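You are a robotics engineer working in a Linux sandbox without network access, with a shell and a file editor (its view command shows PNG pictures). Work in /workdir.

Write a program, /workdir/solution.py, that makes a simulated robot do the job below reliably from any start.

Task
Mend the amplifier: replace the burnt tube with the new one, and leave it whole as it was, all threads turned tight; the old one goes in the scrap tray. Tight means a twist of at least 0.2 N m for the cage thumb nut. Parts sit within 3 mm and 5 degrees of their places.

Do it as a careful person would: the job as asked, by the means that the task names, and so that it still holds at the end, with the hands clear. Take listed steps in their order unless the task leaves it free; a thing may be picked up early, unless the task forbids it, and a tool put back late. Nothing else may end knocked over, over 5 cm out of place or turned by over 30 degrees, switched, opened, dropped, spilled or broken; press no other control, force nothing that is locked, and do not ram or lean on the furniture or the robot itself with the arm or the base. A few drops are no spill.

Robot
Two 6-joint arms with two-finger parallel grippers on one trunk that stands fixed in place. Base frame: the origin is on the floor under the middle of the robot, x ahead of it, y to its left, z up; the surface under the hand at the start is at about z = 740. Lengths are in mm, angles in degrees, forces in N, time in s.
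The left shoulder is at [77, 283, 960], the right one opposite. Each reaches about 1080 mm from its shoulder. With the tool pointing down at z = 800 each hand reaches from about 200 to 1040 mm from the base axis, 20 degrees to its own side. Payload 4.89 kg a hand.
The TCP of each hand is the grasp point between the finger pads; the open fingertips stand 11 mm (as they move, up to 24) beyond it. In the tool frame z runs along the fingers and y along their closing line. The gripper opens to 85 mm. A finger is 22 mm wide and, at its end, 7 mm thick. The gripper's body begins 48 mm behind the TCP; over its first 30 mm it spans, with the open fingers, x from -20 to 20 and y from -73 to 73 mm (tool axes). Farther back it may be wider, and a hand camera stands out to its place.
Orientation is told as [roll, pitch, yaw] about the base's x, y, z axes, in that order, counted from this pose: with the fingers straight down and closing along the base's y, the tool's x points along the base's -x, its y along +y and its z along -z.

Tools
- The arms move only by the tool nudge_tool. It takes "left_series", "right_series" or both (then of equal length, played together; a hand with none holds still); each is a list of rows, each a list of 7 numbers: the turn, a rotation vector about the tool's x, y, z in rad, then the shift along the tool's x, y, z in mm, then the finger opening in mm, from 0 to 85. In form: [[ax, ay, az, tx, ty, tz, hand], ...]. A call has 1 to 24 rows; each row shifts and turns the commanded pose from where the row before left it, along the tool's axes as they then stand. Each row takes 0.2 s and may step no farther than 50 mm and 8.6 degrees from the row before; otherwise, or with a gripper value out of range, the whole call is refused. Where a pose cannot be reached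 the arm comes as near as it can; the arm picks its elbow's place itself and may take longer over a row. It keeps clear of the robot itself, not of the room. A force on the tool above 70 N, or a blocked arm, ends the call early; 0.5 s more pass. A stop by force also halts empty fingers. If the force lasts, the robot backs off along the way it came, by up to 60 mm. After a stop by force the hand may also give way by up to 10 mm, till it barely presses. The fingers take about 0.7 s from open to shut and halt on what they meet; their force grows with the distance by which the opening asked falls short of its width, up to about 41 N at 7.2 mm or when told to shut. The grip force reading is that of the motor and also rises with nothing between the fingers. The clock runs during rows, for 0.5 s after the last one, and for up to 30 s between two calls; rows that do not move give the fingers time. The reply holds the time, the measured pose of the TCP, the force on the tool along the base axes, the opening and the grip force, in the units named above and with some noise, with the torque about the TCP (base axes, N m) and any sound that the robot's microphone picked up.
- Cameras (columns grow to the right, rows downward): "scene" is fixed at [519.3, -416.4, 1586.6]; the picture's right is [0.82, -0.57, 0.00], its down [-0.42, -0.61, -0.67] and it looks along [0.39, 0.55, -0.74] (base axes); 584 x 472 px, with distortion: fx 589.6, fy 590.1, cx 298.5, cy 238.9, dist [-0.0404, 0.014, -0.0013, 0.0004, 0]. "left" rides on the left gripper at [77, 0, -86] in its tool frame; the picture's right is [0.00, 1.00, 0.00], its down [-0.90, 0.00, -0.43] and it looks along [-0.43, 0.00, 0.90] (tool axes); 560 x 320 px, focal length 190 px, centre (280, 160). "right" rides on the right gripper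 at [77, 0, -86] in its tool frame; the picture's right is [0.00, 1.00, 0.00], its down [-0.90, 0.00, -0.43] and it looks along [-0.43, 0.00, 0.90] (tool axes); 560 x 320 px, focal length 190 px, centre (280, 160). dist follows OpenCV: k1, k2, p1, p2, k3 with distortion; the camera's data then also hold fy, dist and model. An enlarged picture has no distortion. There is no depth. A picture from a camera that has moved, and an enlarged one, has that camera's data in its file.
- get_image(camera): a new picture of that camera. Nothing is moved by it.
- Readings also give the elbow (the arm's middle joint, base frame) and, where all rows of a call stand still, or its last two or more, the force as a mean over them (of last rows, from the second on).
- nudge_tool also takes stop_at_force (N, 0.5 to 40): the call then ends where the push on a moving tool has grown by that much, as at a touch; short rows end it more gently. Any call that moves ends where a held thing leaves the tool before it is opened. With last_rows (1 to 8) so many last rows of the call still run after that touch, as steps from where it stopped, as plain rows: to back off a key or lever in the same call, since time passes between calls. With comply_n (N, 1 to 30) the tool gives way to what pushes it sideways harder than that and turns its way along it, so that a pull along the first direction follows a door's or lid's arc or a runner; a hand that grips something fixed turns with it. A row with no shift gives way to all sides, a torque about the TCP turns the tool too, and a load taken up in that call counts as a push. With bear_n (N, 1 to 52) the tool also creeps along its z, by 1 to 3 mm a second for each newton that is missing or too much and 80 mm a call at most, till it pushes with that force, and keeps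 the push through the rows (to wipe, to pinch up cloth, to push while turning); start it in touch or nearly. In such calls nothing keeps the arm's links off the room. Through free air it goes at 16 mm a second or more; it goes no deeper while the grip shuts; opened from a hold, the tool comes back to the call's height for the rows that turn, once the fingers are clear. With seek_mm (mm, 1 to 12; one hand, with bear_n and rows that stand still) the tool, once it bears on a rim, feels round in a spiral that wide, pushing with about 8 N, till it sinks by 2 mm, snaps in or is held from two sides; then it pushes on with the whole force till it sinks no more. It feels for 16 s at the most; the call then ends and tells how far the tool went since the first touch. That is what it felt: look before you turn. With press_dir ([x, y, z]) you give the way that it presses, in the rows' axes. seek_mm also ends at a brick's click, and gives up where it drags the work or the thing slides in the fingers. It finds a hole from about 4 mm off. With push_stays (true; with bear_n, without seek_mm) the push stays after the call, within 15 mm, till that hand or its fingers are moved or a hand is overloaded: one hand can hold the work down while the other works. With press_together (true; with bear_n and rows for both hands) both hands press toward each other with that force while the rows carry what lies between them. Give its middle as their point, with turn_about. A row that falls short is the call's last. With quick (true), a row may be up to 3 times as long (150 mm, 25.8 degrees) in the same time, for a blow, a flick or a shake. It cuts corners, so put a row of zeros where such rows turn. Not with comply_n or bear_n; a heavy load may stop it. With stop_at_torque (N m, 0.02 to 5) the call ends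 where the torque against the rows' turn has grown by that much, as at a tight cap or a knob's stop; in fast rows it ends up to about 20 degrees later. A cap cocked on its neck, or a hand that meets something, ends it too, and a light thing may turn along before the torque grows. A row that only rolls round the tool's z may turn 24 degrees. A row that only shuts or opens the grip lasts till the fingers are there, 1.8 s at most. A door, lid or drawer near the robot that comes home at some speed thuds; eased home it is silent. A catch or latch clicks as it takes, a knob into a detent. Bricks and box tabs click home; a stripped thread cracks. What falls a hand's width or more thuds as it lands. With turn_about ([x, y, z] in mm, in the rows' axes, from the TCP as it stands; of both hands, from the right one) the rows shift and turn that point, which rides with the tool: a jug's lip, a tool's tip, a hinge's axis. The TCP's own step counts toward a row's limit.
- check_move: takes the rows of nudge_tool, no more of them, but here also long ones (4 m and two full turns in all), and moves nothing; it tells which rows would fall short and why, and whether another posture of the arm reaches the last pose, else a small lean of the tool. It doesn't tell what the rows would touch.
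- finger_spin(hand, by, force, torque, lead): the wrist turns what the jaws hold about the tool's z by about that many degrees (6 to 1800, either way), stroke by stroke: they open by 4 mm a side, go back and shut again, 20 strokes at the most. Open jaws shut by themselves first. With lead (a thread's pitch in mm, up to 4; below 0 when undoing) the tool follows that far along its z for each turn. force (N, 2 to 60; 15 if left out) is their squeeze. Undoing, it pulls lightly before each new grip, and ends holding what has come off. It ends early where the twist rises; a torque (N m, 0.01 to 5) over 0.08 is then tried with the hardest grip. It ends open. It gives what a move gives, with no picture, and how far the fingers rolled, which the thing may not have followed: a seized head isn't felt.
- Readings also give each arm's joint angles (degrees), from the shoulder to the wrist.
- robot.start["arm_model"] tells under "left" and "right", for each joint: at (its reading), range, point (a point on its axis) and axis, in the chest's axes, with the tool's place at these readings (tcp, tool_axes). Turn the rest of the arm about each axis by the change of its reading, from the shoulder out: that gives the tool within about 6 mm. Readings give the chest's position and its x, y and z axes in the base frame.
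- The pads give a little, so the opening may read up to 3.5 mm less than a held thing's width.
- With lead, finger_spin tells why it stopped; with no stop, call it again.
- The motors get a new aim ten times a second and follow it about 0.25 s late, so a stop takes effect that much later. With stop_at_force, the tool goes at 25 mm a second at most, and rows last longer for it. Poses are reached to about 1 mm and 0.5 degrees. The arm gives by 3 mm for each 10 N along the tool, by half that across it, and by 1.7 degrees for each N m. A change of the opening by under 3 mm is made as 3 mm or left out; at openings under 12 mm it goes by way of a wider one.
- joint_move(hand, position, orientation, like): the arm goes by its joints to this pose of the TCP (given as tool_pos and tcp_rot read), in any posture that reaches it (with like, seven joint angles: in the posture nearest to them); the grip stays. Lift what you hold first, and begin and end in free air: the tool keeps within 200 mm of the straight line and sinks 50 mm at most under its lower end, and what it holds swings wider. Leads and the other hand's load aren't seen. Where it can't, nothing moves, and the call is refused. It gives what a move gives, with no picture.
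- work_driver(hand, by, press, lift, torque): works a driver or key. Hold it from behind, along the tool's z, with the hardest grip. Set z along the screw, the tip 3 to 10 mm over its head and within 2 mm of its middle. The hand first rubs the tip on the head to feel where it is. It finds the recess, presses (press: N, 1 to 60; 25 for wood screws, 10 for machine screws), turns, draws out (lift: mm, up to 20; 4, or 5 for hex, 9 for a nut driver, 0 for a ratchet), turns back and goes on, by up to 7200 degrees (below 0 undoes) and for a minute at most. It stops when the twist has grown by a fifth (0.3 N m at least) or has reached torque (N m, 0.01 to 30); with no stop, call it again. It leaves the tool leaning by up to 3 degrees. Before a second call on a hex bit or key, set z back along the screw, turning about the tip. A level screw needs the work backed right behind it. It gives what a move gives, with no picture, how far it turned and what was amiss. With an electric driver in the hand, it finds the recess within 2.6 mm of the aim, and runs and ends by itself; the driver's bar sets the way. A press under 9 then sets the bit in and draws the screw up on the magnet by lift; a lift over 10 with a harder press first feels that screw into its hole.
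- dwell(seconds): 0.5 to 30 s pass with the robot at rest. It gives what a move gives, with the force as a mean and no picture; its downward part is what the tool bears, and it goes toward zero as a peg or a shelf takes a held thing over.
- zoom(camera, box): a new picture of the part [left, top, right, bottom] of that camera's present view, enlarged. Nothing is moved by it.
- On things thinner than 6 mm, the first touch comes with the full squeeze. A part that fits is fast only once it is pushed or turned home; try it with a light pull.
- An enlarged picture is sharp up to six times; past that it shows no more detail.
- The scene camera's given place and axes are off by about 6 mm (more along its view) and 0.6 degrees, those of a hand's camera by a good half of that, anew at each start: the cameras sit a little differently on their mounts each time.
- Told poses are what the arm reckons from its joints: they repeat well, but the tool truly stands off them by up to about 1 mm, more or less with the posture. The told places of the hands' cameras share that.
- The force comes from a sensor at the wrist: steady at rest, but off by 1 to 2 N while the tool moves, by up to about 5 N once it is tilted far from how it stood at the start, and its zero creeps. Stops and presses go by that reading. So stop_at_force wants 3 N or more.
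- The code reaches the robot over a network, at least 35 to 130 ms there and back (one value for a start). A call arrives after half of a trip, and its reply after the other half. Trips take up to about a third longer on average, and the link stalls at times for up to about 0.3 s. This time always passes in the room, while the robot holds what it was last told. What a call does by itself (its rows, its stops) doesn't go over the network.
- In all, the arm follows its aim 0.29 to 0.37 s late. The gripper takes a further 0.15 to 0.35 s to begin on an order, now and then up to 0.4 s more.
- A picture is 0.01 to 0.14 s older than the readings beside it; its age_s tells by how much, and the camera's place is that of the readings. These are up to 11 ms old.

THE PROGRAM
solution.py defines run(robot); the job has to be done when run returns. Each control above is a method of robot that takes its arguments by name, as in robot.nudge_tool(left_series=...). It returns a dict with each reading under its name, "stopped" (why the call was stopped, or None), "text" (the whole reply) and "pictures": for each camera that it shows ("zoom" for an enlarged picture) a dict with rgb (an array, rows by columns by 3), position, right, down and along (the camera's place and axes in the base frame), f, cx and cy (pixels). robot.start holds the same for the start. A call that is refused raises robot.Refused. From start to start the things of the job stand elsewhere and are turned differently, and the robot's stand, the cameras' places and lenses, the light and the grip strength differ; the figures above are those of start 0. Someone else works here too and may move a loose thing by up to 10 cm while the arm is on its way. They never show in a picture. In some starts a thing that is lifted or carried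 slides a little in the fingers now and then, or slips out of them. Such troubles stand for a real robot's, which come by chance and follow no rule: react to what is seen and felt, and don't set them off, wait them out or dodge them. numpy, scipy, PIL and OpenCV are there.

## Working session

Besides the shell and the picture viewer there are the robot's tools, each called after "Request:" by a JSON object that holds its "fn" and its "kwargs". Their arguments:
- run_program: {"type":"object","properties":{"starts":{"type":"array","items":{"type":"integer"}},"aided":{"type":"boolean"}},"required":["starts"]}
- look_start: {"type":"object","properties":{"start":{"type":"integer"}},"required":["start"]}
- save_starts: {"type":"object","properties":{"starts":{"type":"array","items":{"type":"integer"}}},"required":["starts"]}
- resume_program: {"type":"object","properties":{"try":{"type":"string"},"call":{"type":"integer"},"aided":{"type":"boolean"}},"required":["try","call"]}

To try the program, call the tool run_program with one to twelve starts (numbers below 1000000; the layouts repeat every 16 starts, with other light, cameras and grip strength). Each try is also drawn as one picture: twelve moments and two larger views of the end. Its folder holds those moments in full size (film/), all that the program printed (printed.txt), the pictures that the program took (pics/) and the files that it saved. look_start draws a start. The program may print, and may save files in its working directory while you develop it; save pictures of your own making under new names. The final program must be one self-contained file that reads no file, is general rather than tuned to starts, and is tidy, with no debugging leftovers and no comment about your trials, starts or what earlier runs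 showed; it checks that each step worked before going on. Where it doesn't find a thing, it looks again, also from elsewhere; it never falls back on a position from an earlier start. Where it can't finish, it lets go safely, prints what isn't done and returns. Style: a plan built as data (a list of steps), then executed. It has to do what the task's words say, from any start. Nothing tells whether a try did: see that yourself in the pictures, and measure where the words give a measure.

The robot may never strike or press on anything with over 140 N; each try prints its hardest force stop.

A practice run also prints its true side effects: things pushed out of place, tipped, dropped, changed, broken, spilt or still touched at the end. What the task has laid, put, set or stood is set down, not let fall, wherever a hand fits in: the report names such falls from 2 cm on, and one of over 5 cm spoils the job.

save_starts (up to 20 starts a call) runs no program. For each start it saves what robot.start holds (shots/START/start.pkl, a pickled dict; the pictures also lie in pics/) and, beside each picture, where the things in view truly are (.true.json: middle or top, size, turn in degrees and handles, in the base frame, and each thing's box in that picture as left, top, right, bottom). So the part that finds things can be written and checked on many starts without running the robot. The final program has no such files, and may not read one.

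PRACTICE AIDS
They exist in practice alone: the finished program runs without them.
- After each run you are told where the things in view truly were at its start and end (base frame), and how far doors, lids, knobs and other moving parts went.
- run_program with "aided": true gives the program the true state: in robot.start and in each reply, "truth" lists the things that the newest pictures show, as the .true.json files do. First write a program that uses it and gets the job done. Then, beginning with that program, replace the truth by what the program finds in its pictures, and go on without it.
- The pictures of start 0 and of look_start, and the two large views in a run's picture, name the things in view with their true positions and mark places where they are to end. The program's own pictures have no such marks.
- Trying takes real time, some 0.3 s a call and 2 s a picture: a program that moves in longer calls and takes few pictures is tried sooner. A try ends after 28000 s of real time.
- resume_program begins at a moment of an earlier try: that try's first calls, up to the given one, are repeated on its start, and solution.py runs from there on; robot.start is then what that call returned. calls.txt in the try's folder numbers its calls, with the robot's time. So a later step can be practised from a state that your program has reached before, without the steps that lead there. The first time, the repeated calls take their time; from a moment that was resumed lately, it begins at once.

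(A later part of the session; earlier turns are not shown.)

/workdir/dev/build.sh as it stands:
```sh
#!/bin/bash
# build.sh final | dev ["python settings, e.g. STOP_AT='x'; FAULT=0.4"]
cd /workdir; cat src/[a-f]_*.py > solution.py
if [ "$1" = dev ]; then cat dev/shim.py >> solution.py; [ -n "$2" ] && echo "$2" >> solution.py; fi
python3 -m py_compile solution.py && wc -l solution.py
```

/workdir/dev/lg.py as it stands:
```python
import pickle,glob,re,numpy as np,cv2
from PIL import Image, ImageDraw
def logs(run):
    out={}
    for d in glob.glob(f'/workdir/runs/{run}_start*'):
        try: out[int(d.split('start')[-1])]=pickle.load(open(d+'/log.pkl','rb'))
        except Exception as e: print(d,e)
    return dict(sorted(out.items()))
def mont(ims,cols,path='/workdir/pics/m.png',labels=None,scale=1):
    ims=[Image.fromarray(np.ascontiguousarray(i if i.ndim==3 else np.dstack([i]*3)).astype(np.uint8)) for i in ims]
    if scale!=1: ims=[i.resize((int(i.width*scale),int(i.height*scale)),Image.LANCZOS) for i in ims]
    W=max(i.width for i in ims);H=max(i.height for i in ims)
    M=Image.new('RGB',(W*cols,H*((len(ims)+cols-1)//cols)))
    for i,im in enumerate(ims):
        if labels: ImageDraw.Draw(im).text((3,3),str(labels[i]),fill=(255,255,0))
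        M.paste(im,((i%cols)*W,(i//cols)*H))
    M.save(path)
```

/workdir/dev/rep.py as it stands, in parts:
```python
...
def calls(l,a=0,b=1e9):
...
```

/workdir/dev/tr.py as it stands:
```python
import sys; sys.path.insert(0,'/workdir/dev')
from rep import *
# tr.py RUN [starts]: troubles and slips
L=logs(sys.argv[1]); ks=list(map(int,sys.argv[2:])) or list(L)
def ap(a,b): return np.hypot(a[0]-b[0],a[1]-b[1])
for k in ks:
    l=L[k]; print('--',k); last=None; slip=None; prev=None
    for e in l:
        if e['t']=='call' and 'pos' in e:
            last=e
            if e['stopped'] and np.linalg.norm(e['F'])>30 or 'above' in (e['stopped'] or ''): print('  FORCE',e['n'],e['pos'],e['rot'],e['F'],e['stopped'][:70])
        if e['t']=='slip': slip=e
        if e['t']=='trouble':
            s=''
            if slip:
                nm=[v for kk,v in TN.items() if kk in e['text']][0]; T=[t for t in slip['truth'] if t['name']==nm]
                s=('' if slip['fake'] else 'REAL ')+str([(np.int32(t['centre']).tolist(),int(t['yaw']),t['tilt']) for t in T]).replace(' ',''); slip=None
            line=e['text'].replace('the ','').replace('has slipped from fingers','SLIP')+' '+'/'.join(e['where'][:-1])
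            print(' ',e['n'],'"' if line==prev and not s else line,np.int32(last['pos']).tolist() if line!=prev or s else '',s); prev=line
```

Request:
{"fn": "run_program", "kwargs": {"starts": [1600,1607,1610,14], "aided": true}}

```text
start 1600: the program ran to its end; ended at 474 s after 186 calls; force stops 0; side effects: none; picture: runs/030_start1600/film.png
truly, at the start (base frame, mm): black tube cage middle [870.0, 140.0, 836.0], turned -90.0 degrees; new tube middle [857.0, -138.0, 762.0], turned -41.0 degrees; red screening can middle [870.0, 140.0, 833.0], turned -90.0 degrees; cage thumb nut middle [870.0, 214.0, 879.0], turned -90.0 degrees; cage thumb nut middle [870.0, 66.0, 879.0], turned -90.0 degrees; amp scrap top [960.0, -150.0, 755.0], turned -90.0 degrees; amplifier chassis middle [895.0, 140.0, 818.0], turned -90.0 degrees
truly, at the end (base frame, mm): black tube cage middle [685.0, 370.0, 776.0], turned -90.0 degrees; new tube middle [859.0, -138.0, 762.0], turned -41.0 degrees; red screening can middle [735.0, 179.0, 771.0], turned -90.0 degrees; cage thumb nut middle [845.0, 429.0, 757.0], turned 96.0 degrees; cage thumb nut middle [844.0, 346.0, 757.0], turned 147.0 degrees; burnt tube middle [960.0, -151.0, 766.0], turned 0.0 degrees; amp scrap top [960.0, -150.0, 755.0], turned -90.0 degrees; scrap tray middle [960.0, -150.0, 765.0], turned -90.0 degrees; teal t-shirt middle [1192.0, -248.0, 784.0], its own corners (two of the hem, then the upper outer ends) [[1098.0, -256.0, 743.0], [1202.0, -230.0, 742.0], [1111.0, -377.0, 752.0], [1123.0, -188.0, 741.0]], the middle of its top edge [1302.0, -280.0, 745.0], 12% lying open; amplifier chassis middle [895.0, 140.0, 818.0], turned -90.0 degrees; amplifier repair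 board middle [940.0, 140.0, 751.0], turned -90.0 degrees; tube amplifier leaflet middle [1193.0, 136.0, 873.0], turned -89.0 degrees
stopped before fetch the new tube

start 1607: the program ran to its end; ended at 473 s after 190 calls; force stops 0; side effects: none; picture: runs/030_start1607/film.png
truly, at the start (base frame, mm): black tube cage middle [870.0, 140.0, 836.0], turned -90.0 degrees; new tube middle [783.0, -3.0, 751.0], turned -92.0 degrees; red screening can middle [870.0, 140.0, 833.0], turned -90.0 degrees; cage thumb nut middle [870.0, 214.0, 879.0], turned -90.0 degrees; cage thumb nut middle [870.0, 66.0, 879.0], turned -90.0 degrees; amp scrap top [960.0, -150.0, 755.0], turned -90.0 degrees
truly, at the end (base frame, mm): black tube cage middle [686.0, 370.0, 776.0], turned -90.0 degrees; new tube middle [783.0, -3.0, 751.0], turned -92.0 degrees; red screening can middle [736.0, 181.0, 771.0], turned -90.0 degrees; cage thumb nut middle [846.0, 431.0, 757.0], turned 153.0 degrees; cage thumb nut middle [845.0, 345.0, 757.0], turned 90.0 degrees; burnt tube middle [961.0, -152.0, 766.0], turned 0.0 degrees; amp scrap top [960.0, -150.0, 755.0], turned -90.0 degrees; scrap tray middle [960.0, -150.0, 765.0], turned -90.0 degrees; teal t-shirt middle [1192.0, -248.0, 784.0], its own corners (two of the hem, then the upper outer ends) [[1098.0, -256.0, 743.0], [1202.0, -230.0, 742.0], [1111.0, -377.0, 752.0], [1123.0, -188.0, 741.0]], the middle of its top edge [1302.0, -280.0, 745.0], 12% lying open; amplifier chassis middle [895.0, 140.0, 818.0], turned -90.0 degrees; amplifier repair board middle [940.0, 140.0, 751.0], turned -90.0 degrees
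stopped before fetch the new tube

start 1610: the program ran to its end; ended at 526 s after 206 calls; force stops 0; side effects: none; picture: runs/030_start1610/film.png
truly, at the start (base frame, mm): black tube cage middle [870.0, 140.0, 836.0], turned -90.0 degrees; new tube middle [819.0, -34.0, 762.0], turned -10.0 degrees; red screening can middle [870.0, 140.0, 833.0], turned -90.0 degrees; cage thumb nut middle [870.0, 214.0, 879.0], turned -90.0 degrees; cage thumb nut middle [870.0, 66.0, 879.0], turned -90.0 degrees; amp scrap top [960.0, -150.0, 755.0], turned -90.0 degrees
truly, at the end (base frame, mm): black tube cage middle [684.0, 369.0, 776.0], turned -90.0 degrees; new tube middle [820.0, -34.0, 762.0], turned -11.0 degrees; red screening can middle [735.0, 179.0, 771.0], turned -90.0 degrees; cage thumb nut middle [845.0, 429.0, 757.0], turned 30.0 degrees; cage thumb nut middle [845.0, 345.0, 757.0], turned 179.0 degrees; burnt tube middle [960.0, -151.0, 766.0], turned 0.0 degrees; amp scrap top [960.0, -150.0, 755.0], turned -90.0 degrees; scrap tray middle [960.0, -150.0, 765.0], turned -90.0 degrees; teal t-shirt middle [1192.0, -248.0, 784.0], its own corners (two of the hem, then the upper outer ends) [[1098.0, -256.0, 743.0], [1202.0, -230.0, 742.0], [1111.0, -377.0, 752.0], [1123.0, -188.0, 741.0]], the middle of its top edge [1302.0, -280.0, 745.0], 12% lying open; amplifier chassis middle [895.0, 140.0, 818.0], turned -90.0 degrees; amplifier repair board middle [940.0, 140.0, 751.0], turned -90.0 degrees
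undo the right nut: the right nut has slipped from the fingers
stopped before fetch the new tube

start 14: the program ran to its end; ended at 481 s after 190 calls; force stops 0; side effects: none; picture: runs/030_start14/film.png
truly, at the start (base frame, mm): black tube cage middle [870.0, 240.0, 836.0], turned -90.0 degrees; new tube middle [862.0, 73.0, 761.0], turned 61.0 degrees; red screening can middle [870.0, 240.0, 833.0], turned -90.0 degrees; cage thumb nut middle [870.0, 314.0, 879.0], turned -90.0 degrees; cage thumb nut middle [870.0, 166.0, 879.0], turned -90.0 degrees; amp scrap top [960.0, -50.0, 755.0], turned -90.0 degrees
truly, at the end (base frame, mm): black tube cage middle [685.0, 470.0, 776.0], turned -90.0 degrees; new tube middle [862.0, 73.0, 761.0], turned 61.0 degrees; red screening can middle [735.0, 280.0, 771.0], turned -90.0 degrees; cage thumb nut middle [845.0, 530.0, 757.0], turned 85.0 degrees; cage thumb nut middle [845.0, 444.0, 757.0], turned 151.0 degrees; burnt tube middle [958.0, -51.0, 765.0], turned 0.0 degrees; amp scrap top [960.0, -50.0, 755.0], turned -90.0 degrees; scrap tray middle [960.0, -50.0, 765.0], turned -90.0 degrees; teal t-shirt middle [1192.0, -148.0, 784.0], its own corners (two of the hem, then the upper outer ends) [[1098.0, -156.0, 743.0], [1202.0, -130.0, 742.0], [1111.0, -277.0, 752.0], [1123.0, -88.0, 741.0]], the middle of its top edge [1302.0, -180.0, 745.0], 12% lying open; amplifier chassis middle [895.0, 240.0, 818.0], turned -90.0 degrees; amplifier repair board middle [940.0, 240.0, 751.0], turned -90.0 degrees; tube amplifier leaflet middle [1197.0, 250.0, 873.0], turned -90.0 degrees
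stopped before fetch the new tube
```

```bash
cd /workdir && python3 - <<'E'
import sys; sys.path.insert(0,'/workdir/dev')
from rep import *
L=logs('030'); l=L[1600]
st={e['what']:e['n'] for e in l if e['t']=='step'}
calls(l,st['take off the screening can'],st['lay the burnt tube in the scrap tray'])
for k,l in L.items():
    print(k,[ (e['hand'],e['mount'].round(2).tolist(),e['marks'].round(1).tolist(),e['count']) for e in l if e['t']=='cal'][1:])
E
ls runs/030_start1600/film
```

```text
121 322.0 l [5] [684.8, 370.0, 853.3] [-0.2, 0.2, 90.0] F [1.2, 0.4, -0.8] T -0.02 w 76.0  
== take off the screening can 322.0
122 326.1 l [17] [499.8, 439.9, 979.9] [-0.4, 0.1, 0.3] F [0.9, 0.8, -0.2] T 0.01 w 85.2  
123 331.7 r [24] [818.1, 7.8, 884.6] [-0.4, -37.3, 84.0] F [0.4, -1.4, -3.0] T 0.0 w 0.0  
124 333.3 r [5] [841.0, 34.8, 845.6] [-0.3, -40.0, 90.2] F [0.7, -1.1, -3.0] T -0.01 w 0.0  
125 335.4 r [7, 4.0] [841.1, 34.6, 825.8] [-0.3, -40.0, 90.1] F [0.3, -1.2, -2.5] T -0.04 w 0.0 stopped in row 7 (right hand): the force on the tool changed 
126 336.4 r [2] [841.0, 34.6, 825.8] [-0.3, -40.1, 90.2] F [0.1, -0.9, -0.5] T -0.02 w 0.0  
127 337.5 r [2] [841.0, 34.5, 825.8] [-0.4, -40.2, 90.2] F [-1.0, -0.9, 3.0] T -0.08 w 0.0  
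128 338.6 r [2] [841.0, 34.5, 825.8] [-0.4, -40.3, 90.2] F [-1.1, -1.1, 4.5] T -0.04 w 0.0  
129 339.6 r [2] [841.0, 34.5, 825.8] [-0.4, -40.4, 90.2] F [-1.7, -1.4, 8.2] T -0.01 w 0.0  
130 340.7 r [2] [841.0, 34.4, 825.8] [-0.4, -40.4, 90.3] F [-2.4, -1.6, 9.7] T -0.07 w 0.0  
131 341.8 r [2] [841.0, 34.4, 825.8] [-0.5, -40.5, 90.3] F [-3.1, -1.6, 13.3] T -0.08 w 0.0  
132 342.9 r [2] [841.0, 34.4, 825.8] [-0.5, -40.6, 90.3] F [-3.5, -1.8, 15.0] T -0.06 w 0.0  
133 344.0 r [2] [841.0, 34.3, 825.7] [-0.5, -40.7, 90.3] F [-4.3, -2.1, 18.3] T -0.06 w 0.0  
134 349.5 l [24] [870.1, 141.2, 897.9] [0.0, -0.4, -89.6] F [0.8, 0.2, 0.1] T 0.0 w 42.0  
135 350.6 l [2] [870.0, 139.3, 895.8] [-0.2, 0.0, -90.1] F [1.0, 0.5, -0.7] T -0.01 w 42.0  
136 353.2 l [9, 5] [869.4, 139.1, 859.3] [-0.2, 0.0, -90.1] F [0.4, 0.3, 0.0] T 0.01 w 42.0  
137 354.5 l [1] [869.9, 139.5, 860.3] [-0.1, 0.1, -90.1] F [1.8, 2.6, 1.2] T -0.01 w 28.0  
138 357.6 l [8, 40] [870.5, 139.4, 891.0] [-0.1, 0.0, -90.1] F [0.6, 0.2, -0.8] T -0.01 w 28.0  heard: pop
139 359.7 r [7] [841.2, 34.2, 843.5] [-0.3, -40.0, 90.2] F [0.5, -0.9, -4.1] T -0.02 w 0.0  
140 365.2 r [24] [558.3, -307.8, 962.1] [0.2, -7.0, 15.3] F [0.3, -0.1, -0.3] T 0.0 w 85.2  
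141 367.1 r [6] [498.9, -379.2, 980.1] [0.1, -0.1, 0.1] F [0.4, 0.0, 0.0] T -0.01 w 85.2  
142 371.4 l [14] [735.5, 179.7, 833.4] [-0.1, 0.0, -90.1] F [1.0, -0.1, -0.8] T 0.0 w 28.0  
143 374.2 l [24, 4.0] [735.0, 179.1, 798.4] [-0.1, 0.0, -90.1] F [0.7, -0.3, 0.3] T -0.01 w 28.0 stopped in row 11 (left hand): the force on the tool changed 
144 375.6 l [1] [735.0, 179.1, 798.5] [-0.1, 0.0, -90.1] F [1.0, -0.2, 0.1] T 0.0 w 42.0  
145 377.3 l [5] [734.6, 179.0, 843.4] [-0.1, 0.0, -90.1] F [1.0, -0.2, -0.5] T -0.01 w 42.0  
== pull the burnt tube 377.3
146 382.0 l [20] [500.8, 439.7, 980.4] [-0.2, 0.2, 0.0] F [1.2, -0.3, -0.4] T -0.01 w 85.2  
147 387.6 r [24] [815.2, 9.2, 885.1] [0.0, -37.7, 84.1] F [0.5, -1.1, -3.1] T 0.0 w 0.0  
148 389.2 r [5] [837.9, 36.5, 845.9] [0.1, -40.2, 89.9] F [0.0, -1.4, -3.2] T -0.04 w 0.0  
149 390.3 r [2] [839.7, 34.3, 845.2] [-0.3, -39.8, 90.2] F [0.0, -1.1, -3.4] T -0.06 w 0.0  
150 392.2 r [7, 4.0] [839.8, 34.0, 825.8] [-0.3, -39.8, 90.2] F [0.3, -1.5, -2.0] T 0.0 w 0.0 stopped in row 7 (right hand): the force on the tool changed 
151 393.3 r [2] [839.8, 34.0, 825.8] [-0.3, -39.8, 90.2] F [0.2, -1.2, -0.5] T -0.01 w 0.0  
152 394.4 r [2] [839.8, 33.9, 825.7] [-0.4, -39.9, 90.2] F [-0.2, -1.3, 3.2] T 0.01 w 0.0  
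153 395.5 r [2] [839.8, 33.9, 825.7] [-0.4, -40.0, 90.2] F [-1.2, -1.5, 6.3] T -0.05 w 0.0  
154 396.5 r [2] [839.8, 33.9, 825.7] [-0.4, -40.1, 90.3] F [-1.4, -1.4, 8.4] T -0.04 w 0.0  
155 397.6 r [2] [839.8, 33.8, 825.7] [-0.5, -40.2, 90.3] F [-2.2, -1.5, 11.7] T -0.01 w 0.0  
156 398.7 r [2] [839.8, 33.8, 825.7] [-0.5, -40.3, 90.3] F [-2.7, -1.6, 13.7] T -0.02 w 0.0  
157 399.8 r [2] [839.8, 33.8, 825.7] [-0.5, -40.4, 90.3] F [-3.6, -1.8, 17.0] T -0.04 w 0.0  
158 405.1 l [23] [829.3, 138.7, 865.2] [-0.2, -45.0, 0.3] F [3.8, -0.4, -0.1] T 0.04 w 30.4  
159 407.6 l [9, 5] [854.4, 138.6, 840.2] [-0.2, -45.0, 0.3] F [3.3, -0.5, 0.1] T 0.06 w 30.4  
160 409.7 l [1] [854.8, 139.4, 839.9] [-0.1, -45.1, 0.3] F [2.7, 2.0, 0.6] T 0.11 w 21.6  
161 412.0 l [8, 40] [854.8, 139.1, 870.5] [-0.2, -45.0, 0.3] F [3.7, -0.6, -0.5] T 0.06 w 21.6  heard: pop
162 414.0 r [7] [839.5, 34.1, 844.6] [-0.3, -39.8, 90.2] F [0.3, -1.7, -3.8] T -0.05 w 0.0  
163 419.7 r [24] [558.6, -308.4, 961.9] [0.1, -6.9, 15.6] F [0.6, -0.2, -1.0] T -0.02 w 84.8  
164 421.6 r [6] [499.6, -379.6, 979.3] [0.1, -0.1, -0.1] F [0.5, 0.1, -0.2] T 0.02 w 84.8  
165 426.9 l [23] [660.8, 11.2, 802.2] [0.4, 45.2, 90.5] F [0.1, 0.7, -0.5] T 0.09 w 21.6  
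166 428.1 l [2] [659.4, 11.4, 801.4] [0.3, 45.1, 90.5] F [0.4, 0.9, -0.5] T 0.05 w 21.6  
167 431.0 l [24, 4.0] [659.6, 11.4, 766.4] [0.3, 45.1, 90.5] F [0.0, 0.1, 0.1] T 0.11 w 21.6 stopped in row 11 (left hand): the force on the tool changed 
168 433.1 l [1] [659.6, 11.4, 766.4] [0.3, 45.1, 90.5] F [-0.1, 0.1, 0.0] T 0.12 w 30.0  
169 434.6 l [4] [659.3, 43.5, 798.7] [0.3, 45.2, 90.5] F [0.1, -0.5, -0.8] T 0.08 w 30.0  
== lay the burnt tube in the scrap tray 434.6
14 [('right', [0.23, -0.37, 2.47, -0.09, 0.08, 0.03], [[854.4, 40.0, 763.1]], 7)]
1600 [('right', [0.96, 1.04, -1.2, -0.03, 0.04, -0.07], [[854.3, -59.8, 763.3]], 7)]
1607 [('right', [-1.77, 2.7, 0.59, -0.15, -0.06, 0.21], [[855.2, -59.8, 762.4]], 7)]
1610 [('right', [-4.52, -0.47, 9.05, -0.05, -0.06, 0.29], [[854.6, -60.2, 763.2]], 7)]
00_0s.png
01_27s.png
02_52s.png
03_75s.png
04_103s.png
05_128s.png
06_161s.png
07_210s.png
08_267s.png
09_316s.png
10_394s.png
11_474s.png
```

View /workdir/runs/030_start1607/film.png

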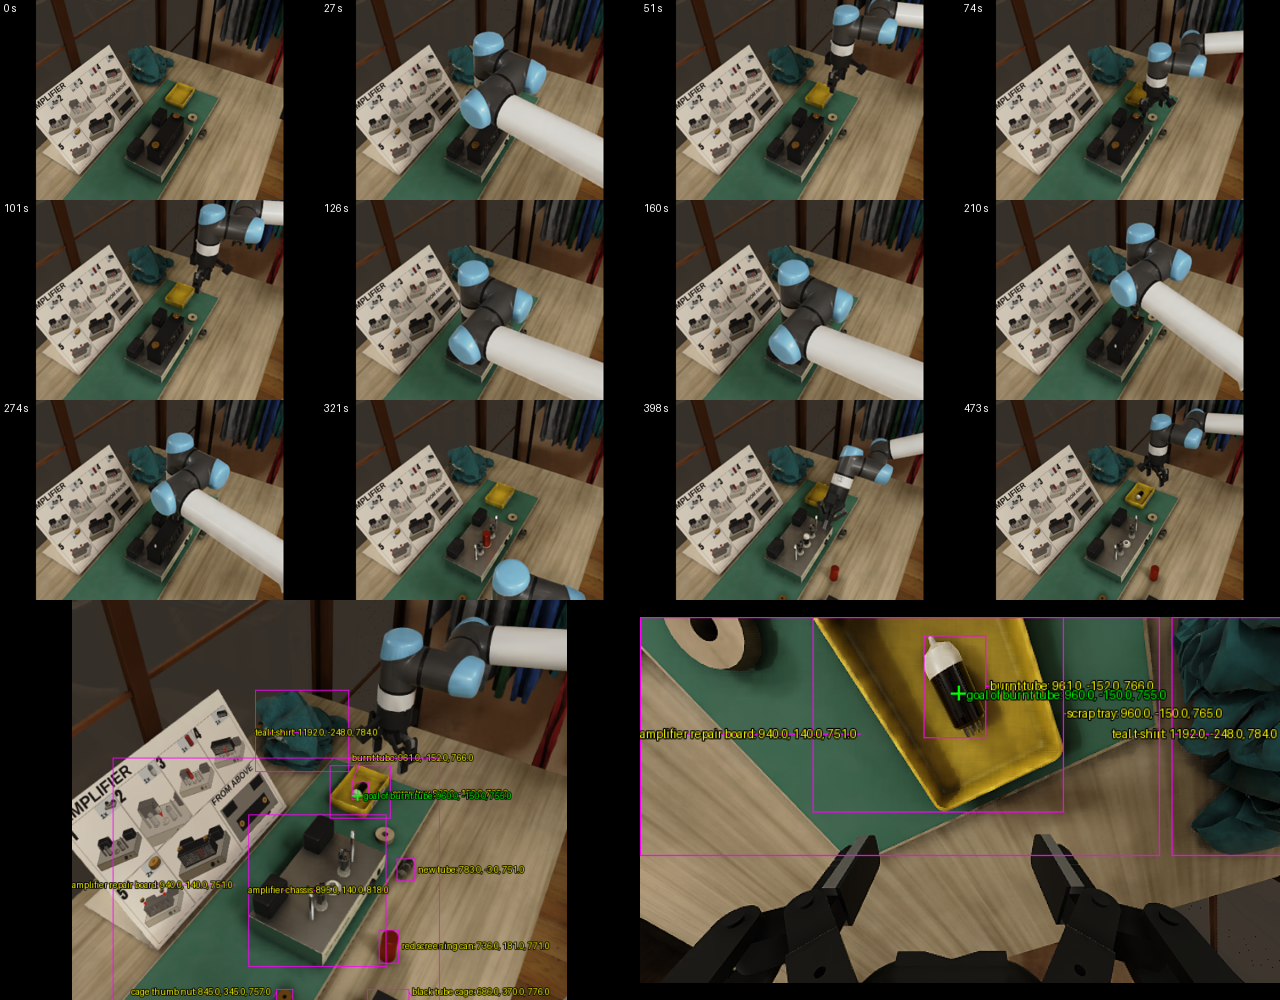

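```bash
cd /workdir && dev/build.sh dev
```

```text
1643 solution.py
```

Request:
{"fn": "run_program", "kwargs": {"starts": [48,49,50,51,52,53,54,55,60,61,62,63], "aided": true}}

```text
start 48: the program ran to its end; ended at 841 s after 328 calls; force stops 0; side effects: none; picture: runs/031_start48/film.png
truly, at the start (base frame, mm): black tube cage middle [870.0, 140.0, 836.0], turned -90.0 degrees; new tube middle [857.0, -138.0, 762.0], turned -41.0 degrees; red screening can middle [870.0, 140.0, 833.0], turned -90.0 degrees; cage thumb nut middle [870.0, 214.0, 879.0], turned -90.0 degrees; cage thumb nut middle [870.0, 66.0, 879.0], turned -90.0 degrees; amp scrap top [960.0, -150.0, 755.0], turned -90.0 degrees
truly, at the end (base frame, mm): black tube cage middle [870.0, 140.0, 836.0], turned -90.0 degrees; new tube middle [870.0, 140.0, 829.0], turned -164.0 degrees; red screening can middle [870.0, 140.0, 833.0], turned -90.0 degrees; cage thumb nut middle [870.0, 214.0, 879.0], turned 139.0 degrees; cage thumb nut middle [871.0, 66.0, 879.0], turned 125.0 degrees; burnt tube middle [961.0, -151.0, 766.0], turned 0.0 degrees; amp scrap top [960.0, -150.0, 755.0], turned -90.0 degrees
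The amplifier is mended.

start 49: the program ran to its end; ended at 856 s after 320 calls; force stops 0; side effects: none; picture: runs/031_start49/film.png
truly, at the start (base frame, mm): black tube cage middle [870.0, 140.0, 836.0], turned -90.0 degrees; new tube middle [877.0, -113.0, 762.0], turned 26.0 degrees; red screening can middle [870.0, 140.0, 833.0], turned -90.0 degrees; cage thumb nut middle [870.0, 214.0, 879.0], turned -90.0 degrees; cage thumb nut middle [870.0, 66.0, 879.0], turned -90.0 degrees; amp scrap top [960.0, -150.0, 755.0], turned -90.0 degrees
truly, at the end (base frame, mm): black tube cage middle [870.0, 141.0, 836.0], turned -90.0 degrees; new tube middle [870.0, 140.0, 829.0], turned 161.0 degrees; red screening can middle [870.0, 140.0, 833.0], turned -90.0 degrees; cage thumb nut middle [870.0, 214.0, 879.0], turned 64.0 degrees; cage thumb nut middle [870.0, 66.0, 879.0], turned -175.0 degrees; burnt tube middle [957.0, -151.0, 765.0], turned -180.0 degrees; amp scrap top [960.0, -150.0, 755.0], turned -90.0 degrees
lay the burnt tube in the scrap tray: the fingers missed the burnt tube
The amplifier is mended.

start 50: the program ran to its end; ended at 810 s after 309 calls; force stops 0; side effects: none; picture: runs/031_start50/film.png
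truly, at the start (base frame, mm): black tube cage middle [870.0, 140.0, 836.0], turned -90.0 degrees; new tube middle [861.0, -121.0, 762.0], turned 38.0 degrees; red screening can middle [870.0, 140.0, 833.0], turned -90.0 degrees; cage thumb nut middle [870.0, 214.0, 879.0], turned -90.0 degrees; cage thumb nut middle [870.0, 66.0, 879.0], turned -90.0 degrees; amp scrap top [960.0, -150.0, 755.0], turned -90.0 degrees
truly, at the end (base frame, mm): black tube cage middle [872.0, 139.0, 836.0], turned -90.0 degrees; new tube middle [871.0, 140.0, 829.0], turned -157.0 degrees; red screening can middle [871.0, 140.0, 833.0], turned -90.0 degrees; cage thumb nut middle [871.0, 214.0, 879.0], turned -157.0 degrees; cage thumb nut middle [871.0, 66.0, 879.0], turned -170.0 degrees; burnt tube middle [962.0, -151.0, 766.0], turned 0.0 degrees; amp scrap top [961.0, -150.0, 755.0], turned -90.0 degrees
The amplifier is mended.

start 51: the program ran to its end; ended at 885 s after 338 calls; force stops 0; side effects: none; picture: runs/031_start51/film.png
truly, at the start (base frame, mm): black tube cage middle [870.0, 190.0, 836.0], turned -90.0 degrees; new tube middle [829.0, 29.0, 762.0], turned -16.0 degrees; red screening can middle [870.0, 190.0, 833.0], turned -90.0 degrees; cage thumb nut middle [870.0, 264.0, 879.0], turned -90.0 degrees; cage thumb nut middle [870.0, 116.0, 879.0], turned -90.0 degrees; amp scrap top [960.0, -100.0, 755.0], turned -90.0 degrees; amplifier chassis middle [895.0, 190.0, 818.0], turned -90.0 degrees
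truly, at the end (base frame, mm): black tube cage middle [870.0, 191.0, 836.0], turned -90.0 degrees; red screening can middle [870.0, 190.0, 833.0], turned -90.0 degrees; cage thumb nut middle [870.0, 264.0, 879.0], turned 115.0 degrees; cage thumb nut middle [870.0, 116.0, 879.0], turned 127.0 degrees; burnt tube middle [972.0, -100.0, 766.0], turned 1.0 degrees; amp scrap top [960.0, -100.0, 755.0], turned -90.0 degrees
tighten the left nut: the left nut has slipped from the fingers
The amplifier is mended.

start 52: the program ran to its end; ended at 809 s after 310 calls; force stops 0; side effects: none; picture: runs/031_start52/film.png
truly, at the start (base frame, mm): black tube cage middle [870.0, 140.0, 836.0], turned -90.0 degrees; new tube middle [808.0, -19.0, 762.0], turned 80.0 degrees; red screening can middle [870.0, 140.0, 833.0], turned -90.0 degrees; cage thumb nut middle [870.0, 214.0, 879.0], turned -90.0 degrees; cage thumb nut middle [870.0, 66.0, 879.0], turned -90.0 degrees; amp scrap top [951.0, -81.0, 755.0], turned -75.0 degrees
truly, at the end (base frame, mm): black tube cage middle [871.0, 139.0, 836.0], turned -90.0 degrees; new tube middle [871.0, 140.0, 829.0], turned -160.0 degrees; red screening can middle [871.0, 140.0, 833.0], turned -90.0 degrees; cage thumb nut middle [871.0, 214.0, 879.0], turned -159.0 degrees; cage thumb nut middle [871.0, 66.0, 879.0], turned -163.0 degrees; burnt tube middle [949.0, -80.0, 766.0], turned 0.0 degrees; amp scrap top [952.0, -81.0, 755.0], turned -75.0 degrees
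The amplifier is mended.

start 53: the program ran to its end; ended at 840 s after 315 calls; force stops 0; side effects: none; picture: runs/031_start53/film.png
truly, at the start (base frame, mm): black tube cage middle [870.0, 140.0, 836.0], turned -90.0 degrees; new tube middle [881.0, -19.0, 762.0], turned 11.0 degrees; red screening can middle [870.0, 140.0, 833.0], turned -90.0 degrees; cage thumb nut middle [870.0, 214.0, 879.0], turned -90.0 degrees; cage thumb nut middle [870.0, 66.0, 879.0], turned -90.0 degrees; amp scrap top [960.0, -150.0, 755.0], turned -90.0 degrees
truly, at the end (base frame, mm): black tube cage middle [870.0, 141.0, 836.0], turned -90.0 degrees; new tube middle [870.0, 140.0, 829.0], turned 165.0 degrees; red screening can middle [870.0, 140.0, 833.0], turned -90.0 degrees; cage thumb nut middle [870.0, 214.0, 879.0], turned -156.0 degrees; cage thumb nut middle [870.0, 66.0, 879.0], turned 131.0 degrees; burnt tube middle [961.0, -151.0, 766.0], turned 0.0 degrees; amp scrap top [960.0, -150.0, 755.0], turned -90.0 degrees
The amplifier is mended.

start 54: the program ran to its end; ended at 803 s after 306 calls; force stops 0; side effects: none; picture: runs/031_start54/film.png
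truly, at the start (base frame, mm): black tube cage middle [870.0, 140.0, 836.0], turned -90.0 degrees; new tube middle [835.0, -17.0, 762.0], turned -33.0 degrees; red screening can middle [870.0, 140.0, 833.0], turned -90.0 degrees; cage thumb nut middle [870.0, 214.0, 879.0], turned -90.0 degrees; cage thumb nut middle [870.0, 66.0, 879.0], turned -90.0 degrees; amp scrap top [960.0, -150.0, 755.0], turned -90.0 degrees
truly, at the end (base frame, mm): black tube cage middle [870.0, 141.0, 836.0], turned -90.0 degrees; new tube middle [870.0, 140.0, 829.0], turned 165.0 degrees; red screening can middle [870.0, 140.0, 833.0], turned -90.0 degrees; cage thumb nut middle [870.0, 214.0, 879.0], turned -158.0 degrees; cage thumb nut middle [870.0, 66.0, 879.0], turned -163.0 degrees; burnt tube middle [960.0, -150.0, 766.0], turned 0.0 degrees; amp scrap top [960.0, -150.0, 755.0], turned -90.0 degrees
The amplifier is mended.

start 55: the program ran to its end; ended at 813 s after 312 calls; force stops 0; side effects: none; picture: runs/031_start55/film.png
truly, at the start (base frame, mm): black tube cage middle [870.0, 140.0, 836.0], turned -90.0 degrees; new tube middle [783.0, -3.0, 751.0], turned -92.0 degrees; red screening can middle [870.0, 140.0, 833.0], turned -90.0 degrees; cage thumb nut middle [870.0, 214.0, 879.0], turned -90.0 degrees; cage thumb nut middle [870.0, 66.0, 879.0], turned -90.0 degrees; amp scrap top [960.0, -150.0, 755.0], turned -90.0 degrees; amplifier chassis middle [895.0, 140.0, 818.0], turned -90.0 degrees; amplifier repair board middle [940.0, 140.0, 751.0], turned -90.0 degrees; scrap tray middle [960.0, -150.0, 765.0], turned -90.0 degrees
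truly, at the end (base frame, mm): black tube cage middle [870.0, 140.0, 836.0], turned -90.0 degrees; new tube middle [870.0, 140.0, 829.0], turned 164.0 degrees; red screening can middle [870.0, 140.0, 833.0], turned -90.0 degrees; cage thumb nut middle [870.0, 214.0, 879.0], turned 140.0 degrees; cage thumb nut middle [870.0, 66.0, 879.0], turned -171.0 degrees; burnt tube middle [962.0, -151.0, 766.0], turned 0.0 degrees; amp scrap top [960.0, -150.0, 755.0], turned -90.0 degrees
The amplifier is mended.

start 60: the program ran to its end; ended at 778 s after 298 calls; force stops 0; side effects: none; picture: runs/031_start60/film.png
truly, at the start (base frame, mm): black tube cage middle [870.0, 140.0, 836.0], turned -90.0 degrees; new tube middle [744.0, -60.0, 751.0], turned -11.0 degrees; cage thumb nut middle [870.0, 214.0, 879.0], turned -90.0 degrees; cage thumb nut middle [870.0, 66.0, 879.0], turned -90.0 degrees; amp scrap top [933.0, -105.0, 755.0], turned 82.0 degrees
truly, at the end (base frame, mm): black tube cage middle [872.0, 140.0, 836.0], turned -90.0 degrees; new tube middle [871.0, 139.0, 829.0], turned -83.0 degrees; red screening can middle [871.0, 139.0, 833.0], turned -90.0 degrees; cage thumb nut middle [870.0, 213.0, 879.0], turned -156.0 degrees; cage thumb nut middle [871.0, 65.0, 879.0], turned -173.0 degrees; burnt tube middle [936.0, -106.0, 766.0], turned 0.0 degrees; amp scrap top [934.0, -105.0, 755.0], turned 82.0 degrees
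The amplifier is mended.

start 61: the program ran to its end; ended at 840 s after 314 calls; force stops 0; side effects: none; picture: runs/031_start61/film.png
truly, at the start (base frame, mm): black tube cage middle [870.0, 140.0, 836.0], turned -90.0 degrees; new tube middle [775.0, 32.0, 751.0], turned -97.0 degrees; red screening can middle [870.0, 140.0, 833.0], turned -90.0 degrees; cage thumb nut middle [870.0, 214.0, 879.0], turned -90.0 degrees; cage thumb nut middle [870.0, 66.0, 879.0], turned -90.0 degrees; amp scrap top [960.0, -150.0, 755.0], turned -90.0 degrees
truly, at the end (base frame, mm): black tube cage middle [870.0, 140.0, 836.0], turned -90.0 degrees; new tube middle [871.0, 140.0, 829.0], turned 166.0 degrees; red screening can middle [871.0, 140.0, 833.0], turned -90.0 degrees; cage thumb nut middle [871.0, 214.0, 879.0], turned 140.0 degrees; cage thumb nut middle [871.0, 66.0, 879.0], turned -174.0 degrees; burnt tube middle [962.0, -149.0, 766.0], turned 0.0 degrees; amp scrap top [960.0, -150.0, 755.0], turned -90.0 degrees
The amplifier is mended.

start 62: the program ran to its end; ended at 972 s after 400 calls; force stops 0; side effects: none; picture: runs/031_start62/film.png
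truly, at the start (base frame, mm): black tube cage middle [870.0, 240.0, 836.0], turned -90.0 degrees; new tube middle [862.0, 73.0, 761.0], turned 61.0 degrees; red screening can middle [870.0, 240.0, 833.0], turned -90.0 degrees; cage thumb nut middle [870.0, 314.0, 879.0], turned -90.0 degrees; cage thumb nut middle [870.0, 166.0, 879.0], turned -90.0 degrees; amp scrap top [960.0, -50.0, 755.0], turned -90.0 degrees; amplifier chassis middle [895.0, 240.0, 818.0], turned -90.0 degrees; amplifier repair board middle [940.0, 240.0, 751.0], turned -90.0 degrees
truly, at the end (base frame, mm): black tube cage middle [870.0, 239.0, 836.0], turned -90.0 degrees; red screening can middle [871.0, 240.0, 833.0], turned -90.0 degrees; cage thumb nut middle [871.0, 314.0, 879.0], turned -151.0 degrees; cage thumb nut middle [871.0, 166.0, 879.0], turned -160.0 degrees; burnt tube middle [962.0, -50.0, 766.0], turned 1.0 degrees; amp scrap top [960.0, -51.0, 755.0], turned -90.0 degrees
take off the cage: the cage has slipped from the fingers
take off the cage: the fingers met something on the way to the cage
tighten the left nut: the left nut has slipped from the fingers
The amplifier is mended.

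start 63: the program ran to its end; ended at 803 s after 312 calls; force stops 0; side effects: none; picture: runs/031_start63/film.png
truly, at the start (base frame, mm): black tube cage middle [870.0, 140.0, 836.0], turned -90.0 degrees; new tube middle [815.0, -21.0, 762.0], turned 16.0 degrees; cage thumb nut middle [870.0, 214.0, 879.0], turned -90.0 degrees; cage thumb nut middle [870.0, 66.0, 879.0], turned -90.0 degrees; amp scrap top [960.0, -150.0, 755.0], turned -90.0 degrees
truly, at the end (base frame, mm): black tube cage middle [871.0, 141.0, 836.0], turned -90.0 degrees; new tube middle [870.0, 140.0, 829.0], turned 165.0 degrees; red screening can middle [870.0, 140.0, 833.0], turned -90.0 degrees; cage thumb nut middle [870.0, 214.0, 879.0], turned -157.0 degrees; cage thumb nut middle [870.0, 66.0, 879.0], turned 122.0 degrees; burnt tube middle [962.0, -151.0, 766.0], turned 0.0 degrees; amp scrap top [960.0, -150.0, 755.0], turned -90.0 degrees
The amplifier is mended.
```

```bash
cd /workdir && python3 dev/tr.py 031 49 51 62 && python3 - <<'E'
import sys; sys.path.insert(0,'/workdir/dev')
from rep import *
L=logs('031'); l=L[49]
st={e['what']:e['n'] for e in l if e['t']=='step'}
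calls(l,st['lay the burnt tube in the scrap tray'],st['fetch the new tube'])
print()
for k,l in L.items():
    st=[(e['what'],e['n']) for e in l if e['t']=='step']; out=[]
    for (w,a),(_,b) in zip(st,st[1:]):
        if w.startswith('tighten'): out.append(max(e['T'][2] for e in l if e['t']=='call' and 'T' in e and a<e['n']<=b))
    print(k,'peak twist',out,'max force',round(max(np.linalg.norm(e['F']) for e in l if e['t']=='call' and 'F' in e)))
E
```

```text
-- 49
  180 fingers missed burnt tube scrap_burnt_tube/pick_anyhow/pick [659, 0, 803] 
-- 51
  294 left nut SLIP screw_on_nut/feel_in/travel [850, 435, 791] REAL [([845,481,757],158,0),([870,116,879],127,0)]
-- 62
  123 cage SLIP take_off/take_out/park/set_down/travel [705, 443, 843] REAL [([753,381,776],-89,0)]
  134 fingers met something on way to cage gather/fetch/pick_anyhow/pick [752, 380, 843] 
  355 left nut SLIP screw_on_nut/feel_in/travel [861, 403, 862] REAL [([855,442,757],-174,0),([871,166,879],-160,0)]
169 444.3 l [4] [660.8, 43.8, 797.7] [-0.2, 44.4, 90.2] F [1.0, 2.0, -0.7] T -0.1 w 30.0  
== lay the burnt tube in the scrap tray 444.3
170 449.6 l [23] [501.2, 440.8, 978.9] [-0.1, 0.1, -0.2] F [-0.3, 0.3, -0.2] T 0.0 w 85.2  
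171 455.3 r [24] [980.9, -208.6, 878.6] [11.8, 11.5, -87.3] F [-2.0, -0.4, 0.3] T 0.0 w 85.2  
172 456.2 r [1] [980.9, -208.9, 878.6] [11.9, 11.5, -87.3] F [-1.6, -0.4, 0.1] T 0.01 w 85.2  
   measure TRAY [ 959.7 -151.6  778.4] -> [array([ 960.49, -151.64,  778.45]), np.float64(-90.0), np.float64(0.87)] ok ([960.0, -150.0, 755.0], -90.0, None)
174 460.9 r [18] [664.4, -78.6, 813.8] [-0.3, 0.2, -87.4] F [0.3, -0.6, 0.1] T 0.03 w 85.2  
   measure BURNT_TUBE [ 6.619e+02 -5.000e-01  7.504e+02] -> [array([6.5952e+02, 3.7000e-01, 7.5045e+02]), np.float64(90.5), np.float64(0.96)] ok ([659.0, 1.0, 751.0], 0.0, 90)
176 464.2 r [8] [659.2, -0.7, 803.1] [-0.4, 0.0, -89.3] F [0.1, -1.6, 0.0] T 0.04 w 29.6  
177 466.7 r [9, 5] [659.1, -0.7, 767.1] [-0.4, 0.0, -89.3] F [-0.8, 0.0, -0.2] T 0.04 w 29.6  
178 468.2 r [1] [659.1, -0.7, 767.1] [-0.4, 0.0, -89.3] F [-0.7, -0.5, 0.3] T 0.04 w 0.0  
179 469.6 r [1] [659.1, -0.7, 767.1] [-0.4, 0.0, -89.3] F [-1.0, -0.2, -0.1] T 0.04 w 30.0  
180 470.8 r [2] [659.1, -0.8, 803.1] [-0.4, 0.0, -89.3] F [-0.7, -1.0, -0.9] T 0.03 w 30.0  
   TROUBLE the fingers missed the burnt tube scrap_burnt_tube/pick_anyhow/pick/grasp
181 475.9 r [22] [501.1, -381.2, 980.9] [0.1, 0.5, 0.2] F [0.3, 0.1, 0.3] T 0.02 w 85.2  
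182 482.3 l [24] [916.8, 139.5, 998.0] [-0.3, -10.0, -0.1] F [-0.4, 1.4, -1.2] T -0.05 w 85.2  
183 483.2 l [1] [916.8, 139.4, 998.0] [-0.3, -10.0, -0.1] F [-0.7, 1.2, -1.0] T -0.05 w 85.2  
185 488.8 l [24] [501.0, 441.2, 980.1] [-0.3, 0.0, 0.0] F [0.4, 0.8, -0.4] T 0.0 w 85.2  
186 489.7 l [1] [501.2, 441.1, 980.1] [-0.3, 0.0, 0.0] F [0.0, 0.6, -0.3] T 0.0 w 85.2  
187 495.4 r [24] [981.2, -209.3, 878.6] [11.9, 11.7, -87.4] F [-1.1, -0.3, -0.6] T 0.01 w 84.8  
188 496.3 r [1] [981.3, -209.4, 878.3] [12.0, 11.7, -87.3] F [-0.8, -0.6, -0.4] T 0.03 w 84.8  
   measure TRAY [ 960.5 -151.6  778.4] -> [array([ 960.49, -151.64,  778.45]), np.float64(-90.0), np.float64(0.86)] ok ([960.0, -150.0, 755.0], -90.0, None)
190 501.3 r [19] [662.0, -77.6, 814.8] [-0.4, 0.2, -87.4] F [-0.2, -0.8, 0.4] T 0.04 w 84.8  
   measure BURNT_TUBE [6.595e+02 4.000e-01 7.504e+02] -> [array([683.22, -25.73, 750.45]), np.float64(-98.0), np.float64(0.2)] NONE ([681.0, -63.0, 751.0], -178.0, 90)
192 506.2 r [16] [666.9, -0.8, 937.8] [-0.2, 0.3, 0.5] F [-0.3, -1.2, 0.0] T 0.0 w 85.2  
   spots black [array([705., 140.]), array([661., -54.]), array([807.,   3.]), array([657., 222.])]
   spots black [array([678., -66.]), array([861.,   0.]), array([846., -27.]), array([525., -69.])]
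194 509.3 r [11] [753.8, -66.0, 813.0] [-0.2, 0.3, 0.5] F [0.0, -0.6, 0.0] T 0.03 w 84.8  
   measure BURNT_TUBE [677.5 -65.6 750.4] -> [array([681.42, -62.93, 750.45]), np.float64(92.0), np.float64(0.93)] ok ([681.0, -63.0, 751.0], -178.0, 90)
196 514.1 r [16] [680.6, -64.2, 803.3] [-0.7, 0.0, -88.0] F [-0.3, -2.1, -0.3] T 0.02 w 30.0  
197 515.1 r [2] [681.2, -63.5, 803.6] [-0.7, 0.0, -88.0] F [-0.6, -1.9, -1.0] T 0.01 w 30.0  
198 517.6 r [9, 5] [681.2, -63.6, 766.8] [-0.7, 0.0, -88.0] F [-0.9, -1.2, 0.3] T 0.02 w 30.0  
199 518.9 r [1] [681.2, -63.6, 766.8] [-0.7, 0.0, -88.0] F [-0.8, -0.7, 0.0] T 0.03 w 21.2  
200 522.9 r [16] [958.4, -151.8, 815.6] [6.9, -0.2, -89.6] F [-0.9, -0.7, -0.5] T 0.03 w 21.2  
201 525.6 r [24, 4.0] [958.1, -151.9, 782.3] [6.9, -0.2, -89.6] F [-1.1, -1.2, 0.1] T 0.05 w 21.2 stopped in row 11 (right hand): the force on the tool change 
202 526.7 r [1] [958.1, -151.9, 782.3] [6.9, -0.2, -89.6] F [-1.0, -0.9, -0.6] T 0.04 w 30.4  
203 528.2 r [4] [953.5, -151.9, 826.5] [6.9, -0.2, -89.6] F [-0.3, -0.4, -0.9] T 0.04 w 30.4  
204 530.6 r [8] [982.2, -209.6, 880.4] [12.5, 11.8, -87.2] F [-2.1, -0.6, -0.7] T -0.01 w 85.2  
   measure TRAY [ 960.5 -151.6  778.4] -> [array([ 960.49, -151.64,  778.45]), np.float64(-90.0), np.float64(0.87)] ok ([960.0, -150.0, 755.0], -90.0, None)
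206 533.5 r [9] [924.3, -219.9, 825.0] [0.0, 0.3, -117.0] F [-1.0, -0.9, 0.0] T 0.02 w 85.2  
   measure BURNT_TUBE [ 960.1 -151.3  761.4] -> [array([ 955.56, -150.98,  761.45]), np.float64(90.5), np.float64(0.91)] ok ([956.0, -151.0, 765.0], -180.0, 90)
== fetch the new tube 533.5

48 peak twist [0.43, 0.33] max force 25
49 peak twist [0.3, 0.36] max force 21
50 peak twist [0.31, 0.37] max force 22
51 peak twist [0.36, 0.33] max force 24
52 peak twist [0.32, 0.3] max force 26
53 peak twist [0.31, 0.32] max force 24
54 peak twist [0.38, 0.32] max force 28
55 peak twist [0.34, 0.3] max force 26
60 peak twist [0.3, 0.37] max force 31
61 peak twist [0.31, 0.31] max force 24
62 peak twist [0.32, 0.33] max force 22
63 peak twist [0.37, 0.33] max force 26
```

```bash
cd /workdir && dev/build.sh dev "FAULT=1.0; FAULT_ONLY=['screening can']; FAULT_NEAR=(1,4)"
```

```text
1644 solution.py
```

Request:
{"fn": "run_program", "kwargs": {"starts": [56,57,58,59], "aided": true}}

```text
start 56: the program ran to its end; ended at 936 s after 368 calls; force stops 0; side effects: none; picture: runs/032_start56/film.png
truly, at the start (base frame, mm): black tube cage middle [870.0, 140.0, 836.0], turned -90.0 degrees; new tube middle [887.0, -112.0, 762.0], turned -55.0 degrees; red screening can middle [870.0, 140.0, 833.0], turned -90.0 degrees; cage thumb nut middle [870.0, 214.0, 879.0], turned -90.0 degrees; cage thumb nut middle [870.0, 66.0, 879.0], turned -90.0 degrees; amp scrap top [960.0, -150.0, 755.0], turned -90.0 degrees; amplifier chassis middle [895.0, 140.0, 818.0], turned -90.0 degrees
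truly, at the end (base frame, mm): black tube cage middle [869.0, 139.0, 836.0], turned -90.0 degrees; new tube middle [870.0, 140.0, 829.0], turned -163.0 degrees; red screening can middle [870.0, 140.0, 833.0], turned -56.0 degrees; cage thumb nut middle [870.0, 214.0, 879.0], turned -162.0 degrees; cage thumb nut middle [870.0, 66.0, 879.0], turned -164.0 degrees; burnt tube middle [960.0, -152.0, 766.0], turned 0.0 degrees; amp scrap top [960.0, -150.0, 755.0], turned -90.0 degrees
take off the screening can: the can has slipped from the fingers
put on the screening can: the can has slipped from the fingers
The amplifier is mended.

start 57: the program ran to its end; ended at 537 s after 198 calls; force stops 0; side effects: none; picture: runs/032_start57/film.png
truly, at the start (base frame, mm): black tube cage middle [870.0, 140.0, 836.0], turned -90.0 degrees; new tube middle [849.0, -121.0, 762.0], turned -64.0 degrees; red screening can middle [870.0, 140.0, 833.0], turned -90.0 degrees; cage thumb nut middle [870.0, 214.0, 879.0], turned -90.0 degrees; cage thumb nut middle [870.0, 66.0, 879.0], turned -90.0 degrees; amp scrap top [932.0, -85.0, 755.0], turned -84.0 degrees
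truly, at the end (base frame, mm): black tube cage middle [686.0, 371.0, 776.0], turned -91.0 degrees; new tube middle [850.0, -124.0, 764.0], turned -65.0 degrees; red screening can middle [871.0, 137.0, 842.0], turned -87.0 degrees; cage thumb nut middle [849.0, 431.0, 747.0], turned 114.0 degrees; cage thumb nut middle [847.0, 344.0, 769.0], turned 146.0 degrees; amp scrap top [933.0, -86.0, 758.0], turned -85.0 degrees
take off the screening can: the can has slipped from the fingers
take off the screening can: the right hand does not meet the chassis
take off the screening can: the right hand does not meet the chassis
take off the screening can: the right hand does not meet the chassis
take off the screening can: the right hand does not meet the chassis
take off the screening can: the right hand does not meet the chassis
take off the screening can: the right hand does not meet the chassis
take off the screening can: the right hand does not meet the chassis
take off the screening can: the right hand does not meet the chassis
take off the screening can: the right hand does not meet the chassis
Not done: take off the screening can; pull the burnt tube; lay the burnt tube in the scrap tray; fetch the new tube; check the amplifier's place; plug in the new tube; check the amplifier's place; put on the screening can; check the amplifier's place; put on the cage; tighten the right nut; tighten the left nut; withdraw the hands

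start 58: the program ran to its end; ended at 971 s after 388 calls; force stops 0; side effects: none; picture: runs/032_start58/film.png
truly, at the start (base frame, mm): black tube cage middle [870.0, 140.0, 836.0], turned -90.0 degrees; new tube middle [819.0, -34.0, 762.0], turned -10.0 degrees; red screening can middle [870.0, 140.0, 833.0], turned -90.0 degrees; cage thumb nut middle [870.0, 214.0, 879.0], turned -90.0 degrees; cage thumb nut middle [870.0, 66.0, 879.0], turned -90.0 degrees; amp scrap top [960.0, -150.0, 755.0], turned -90.0 degrees
truly, at the end (base frame, mm): black tube cage middle [869.0, 140.0, 836.0], turned -90.0 degrees; new tube middle [870.0, 140.0, 829.0], turned -165.0 degrees; red screening can middle [870.0, 140.0, 833.0], turned -55.0 degrees; cage thumb nut middle [870.0, 214.0, 879.0], turned -157.0 degrees; cage thumb nut middle [870.0, 66.0, 879.0], turned 131.0 degrees; burnt tube middle [956.0, -150.0, 766.0], turned 1.0 degrees; amp scrap top [960.0, -150.0, 755.0], turned -90.0 degrees
take off the screening can: the can has slipped from the fingers
put on the screening can: the can has slipped from the fingers
The amplifier is mended.

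start 59: the program ran to its end; ended at 1420 s after 717 calls; force stops 0; side effects: none; picture: runs/032_start59/film.png
truly, at the start (base frame, mm): black tube cage middle [870.0, 140.0, 836.0], turned -90.0 degrees; new tube middle [883.0, -85.0, 762.0], turned 109.0 degrees; red screening can middle [870.0, 140.0, 833.0], turned -90.0 degrees; cage thumb nut middle [870.0, 214.0, 879.0], turned -90.0 degrees; cage thumb nut middle [870.0, 66.0, 879.0], turned -90.0 degrees; amp scrap top [960.0, -150.0, 755.0], turned -90.0 degrees; amplifier chassis middle [895.0, 140.0, 818.0], turned -90.0 degrees
truly, at the end (base frame, mm): black tube cage middle [871.0, 140.0, 836.0], turned -90.0 degrees; new tube middle [871.0, 140.0, 829.0], turned 165.0 degrees; red screening can middle [871.0, 140.0, 833.0], turned -54.0 degrees; cage thumb nut middle [870.0, 214.0, 879.0], turned -157.0 degrees; cage thumb nut middle [871.0, 66.0, 879.0], turned -165.0 degrees; burnt tube middle [958.0, -148.0, 765.0], turned 0.0 degrees; amp scrap top [961.0, -150.0, 755.0], turned -90.0 degrees
take off the screening can: the can has slipped from the fingers
plug in the new tube: the new tube does not find its seat
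plug in the new tube: the new tube does not find its seat
put on the screening can: the can has slipped from the fingers
The amplifier is mended.
```

```bash
cd /workdir && dev/build.sh final && python3 dev/tr.py 032
```

```text
1526 solution.py
-- 56
  141 can SLIP take_off/take_out/park/set_down/travel [867, 139, 941] [([870,140,834],-98,0)]
  253 can SLIP put_on_can/feel_in/travel [868, 139, 940] [([870,140,834],-87,0)]
-- 57
  142 can SLIP take_off/take_out/park/set_down/travel [869, 140, 944] [([871,139,835],-87,0)]
  149 right hand does not meet chassis gather/take_back/take_out/__enter__ [499, -379, 980] 
  155 "  
  161 "  
  168 "  
  174 "  
  180 "  
  186 "  
  192 "  
  198 "  
-- 58
  148 can SLIP take_off/take_out/park/set_down/travel [866, 141, 939] [([870,140,834],-90,0)]
  260 can SLIP put_on_can/feel_in/travel [868, 141, 940] [([871,140,834],-66,0)]
-- 59
  150 can SLIP take_off/take_out/park/set_down/travel [868, 140, 940] [([870,140,834],-85,0)]
  406 new tube does not find its seat plug_in_new_tube [850, 139, 851] 
  570 "  
  603 can SLIP put_on_can/feel_in/travel [867, 141, 939] [([870,140,834],-79,0)]
```

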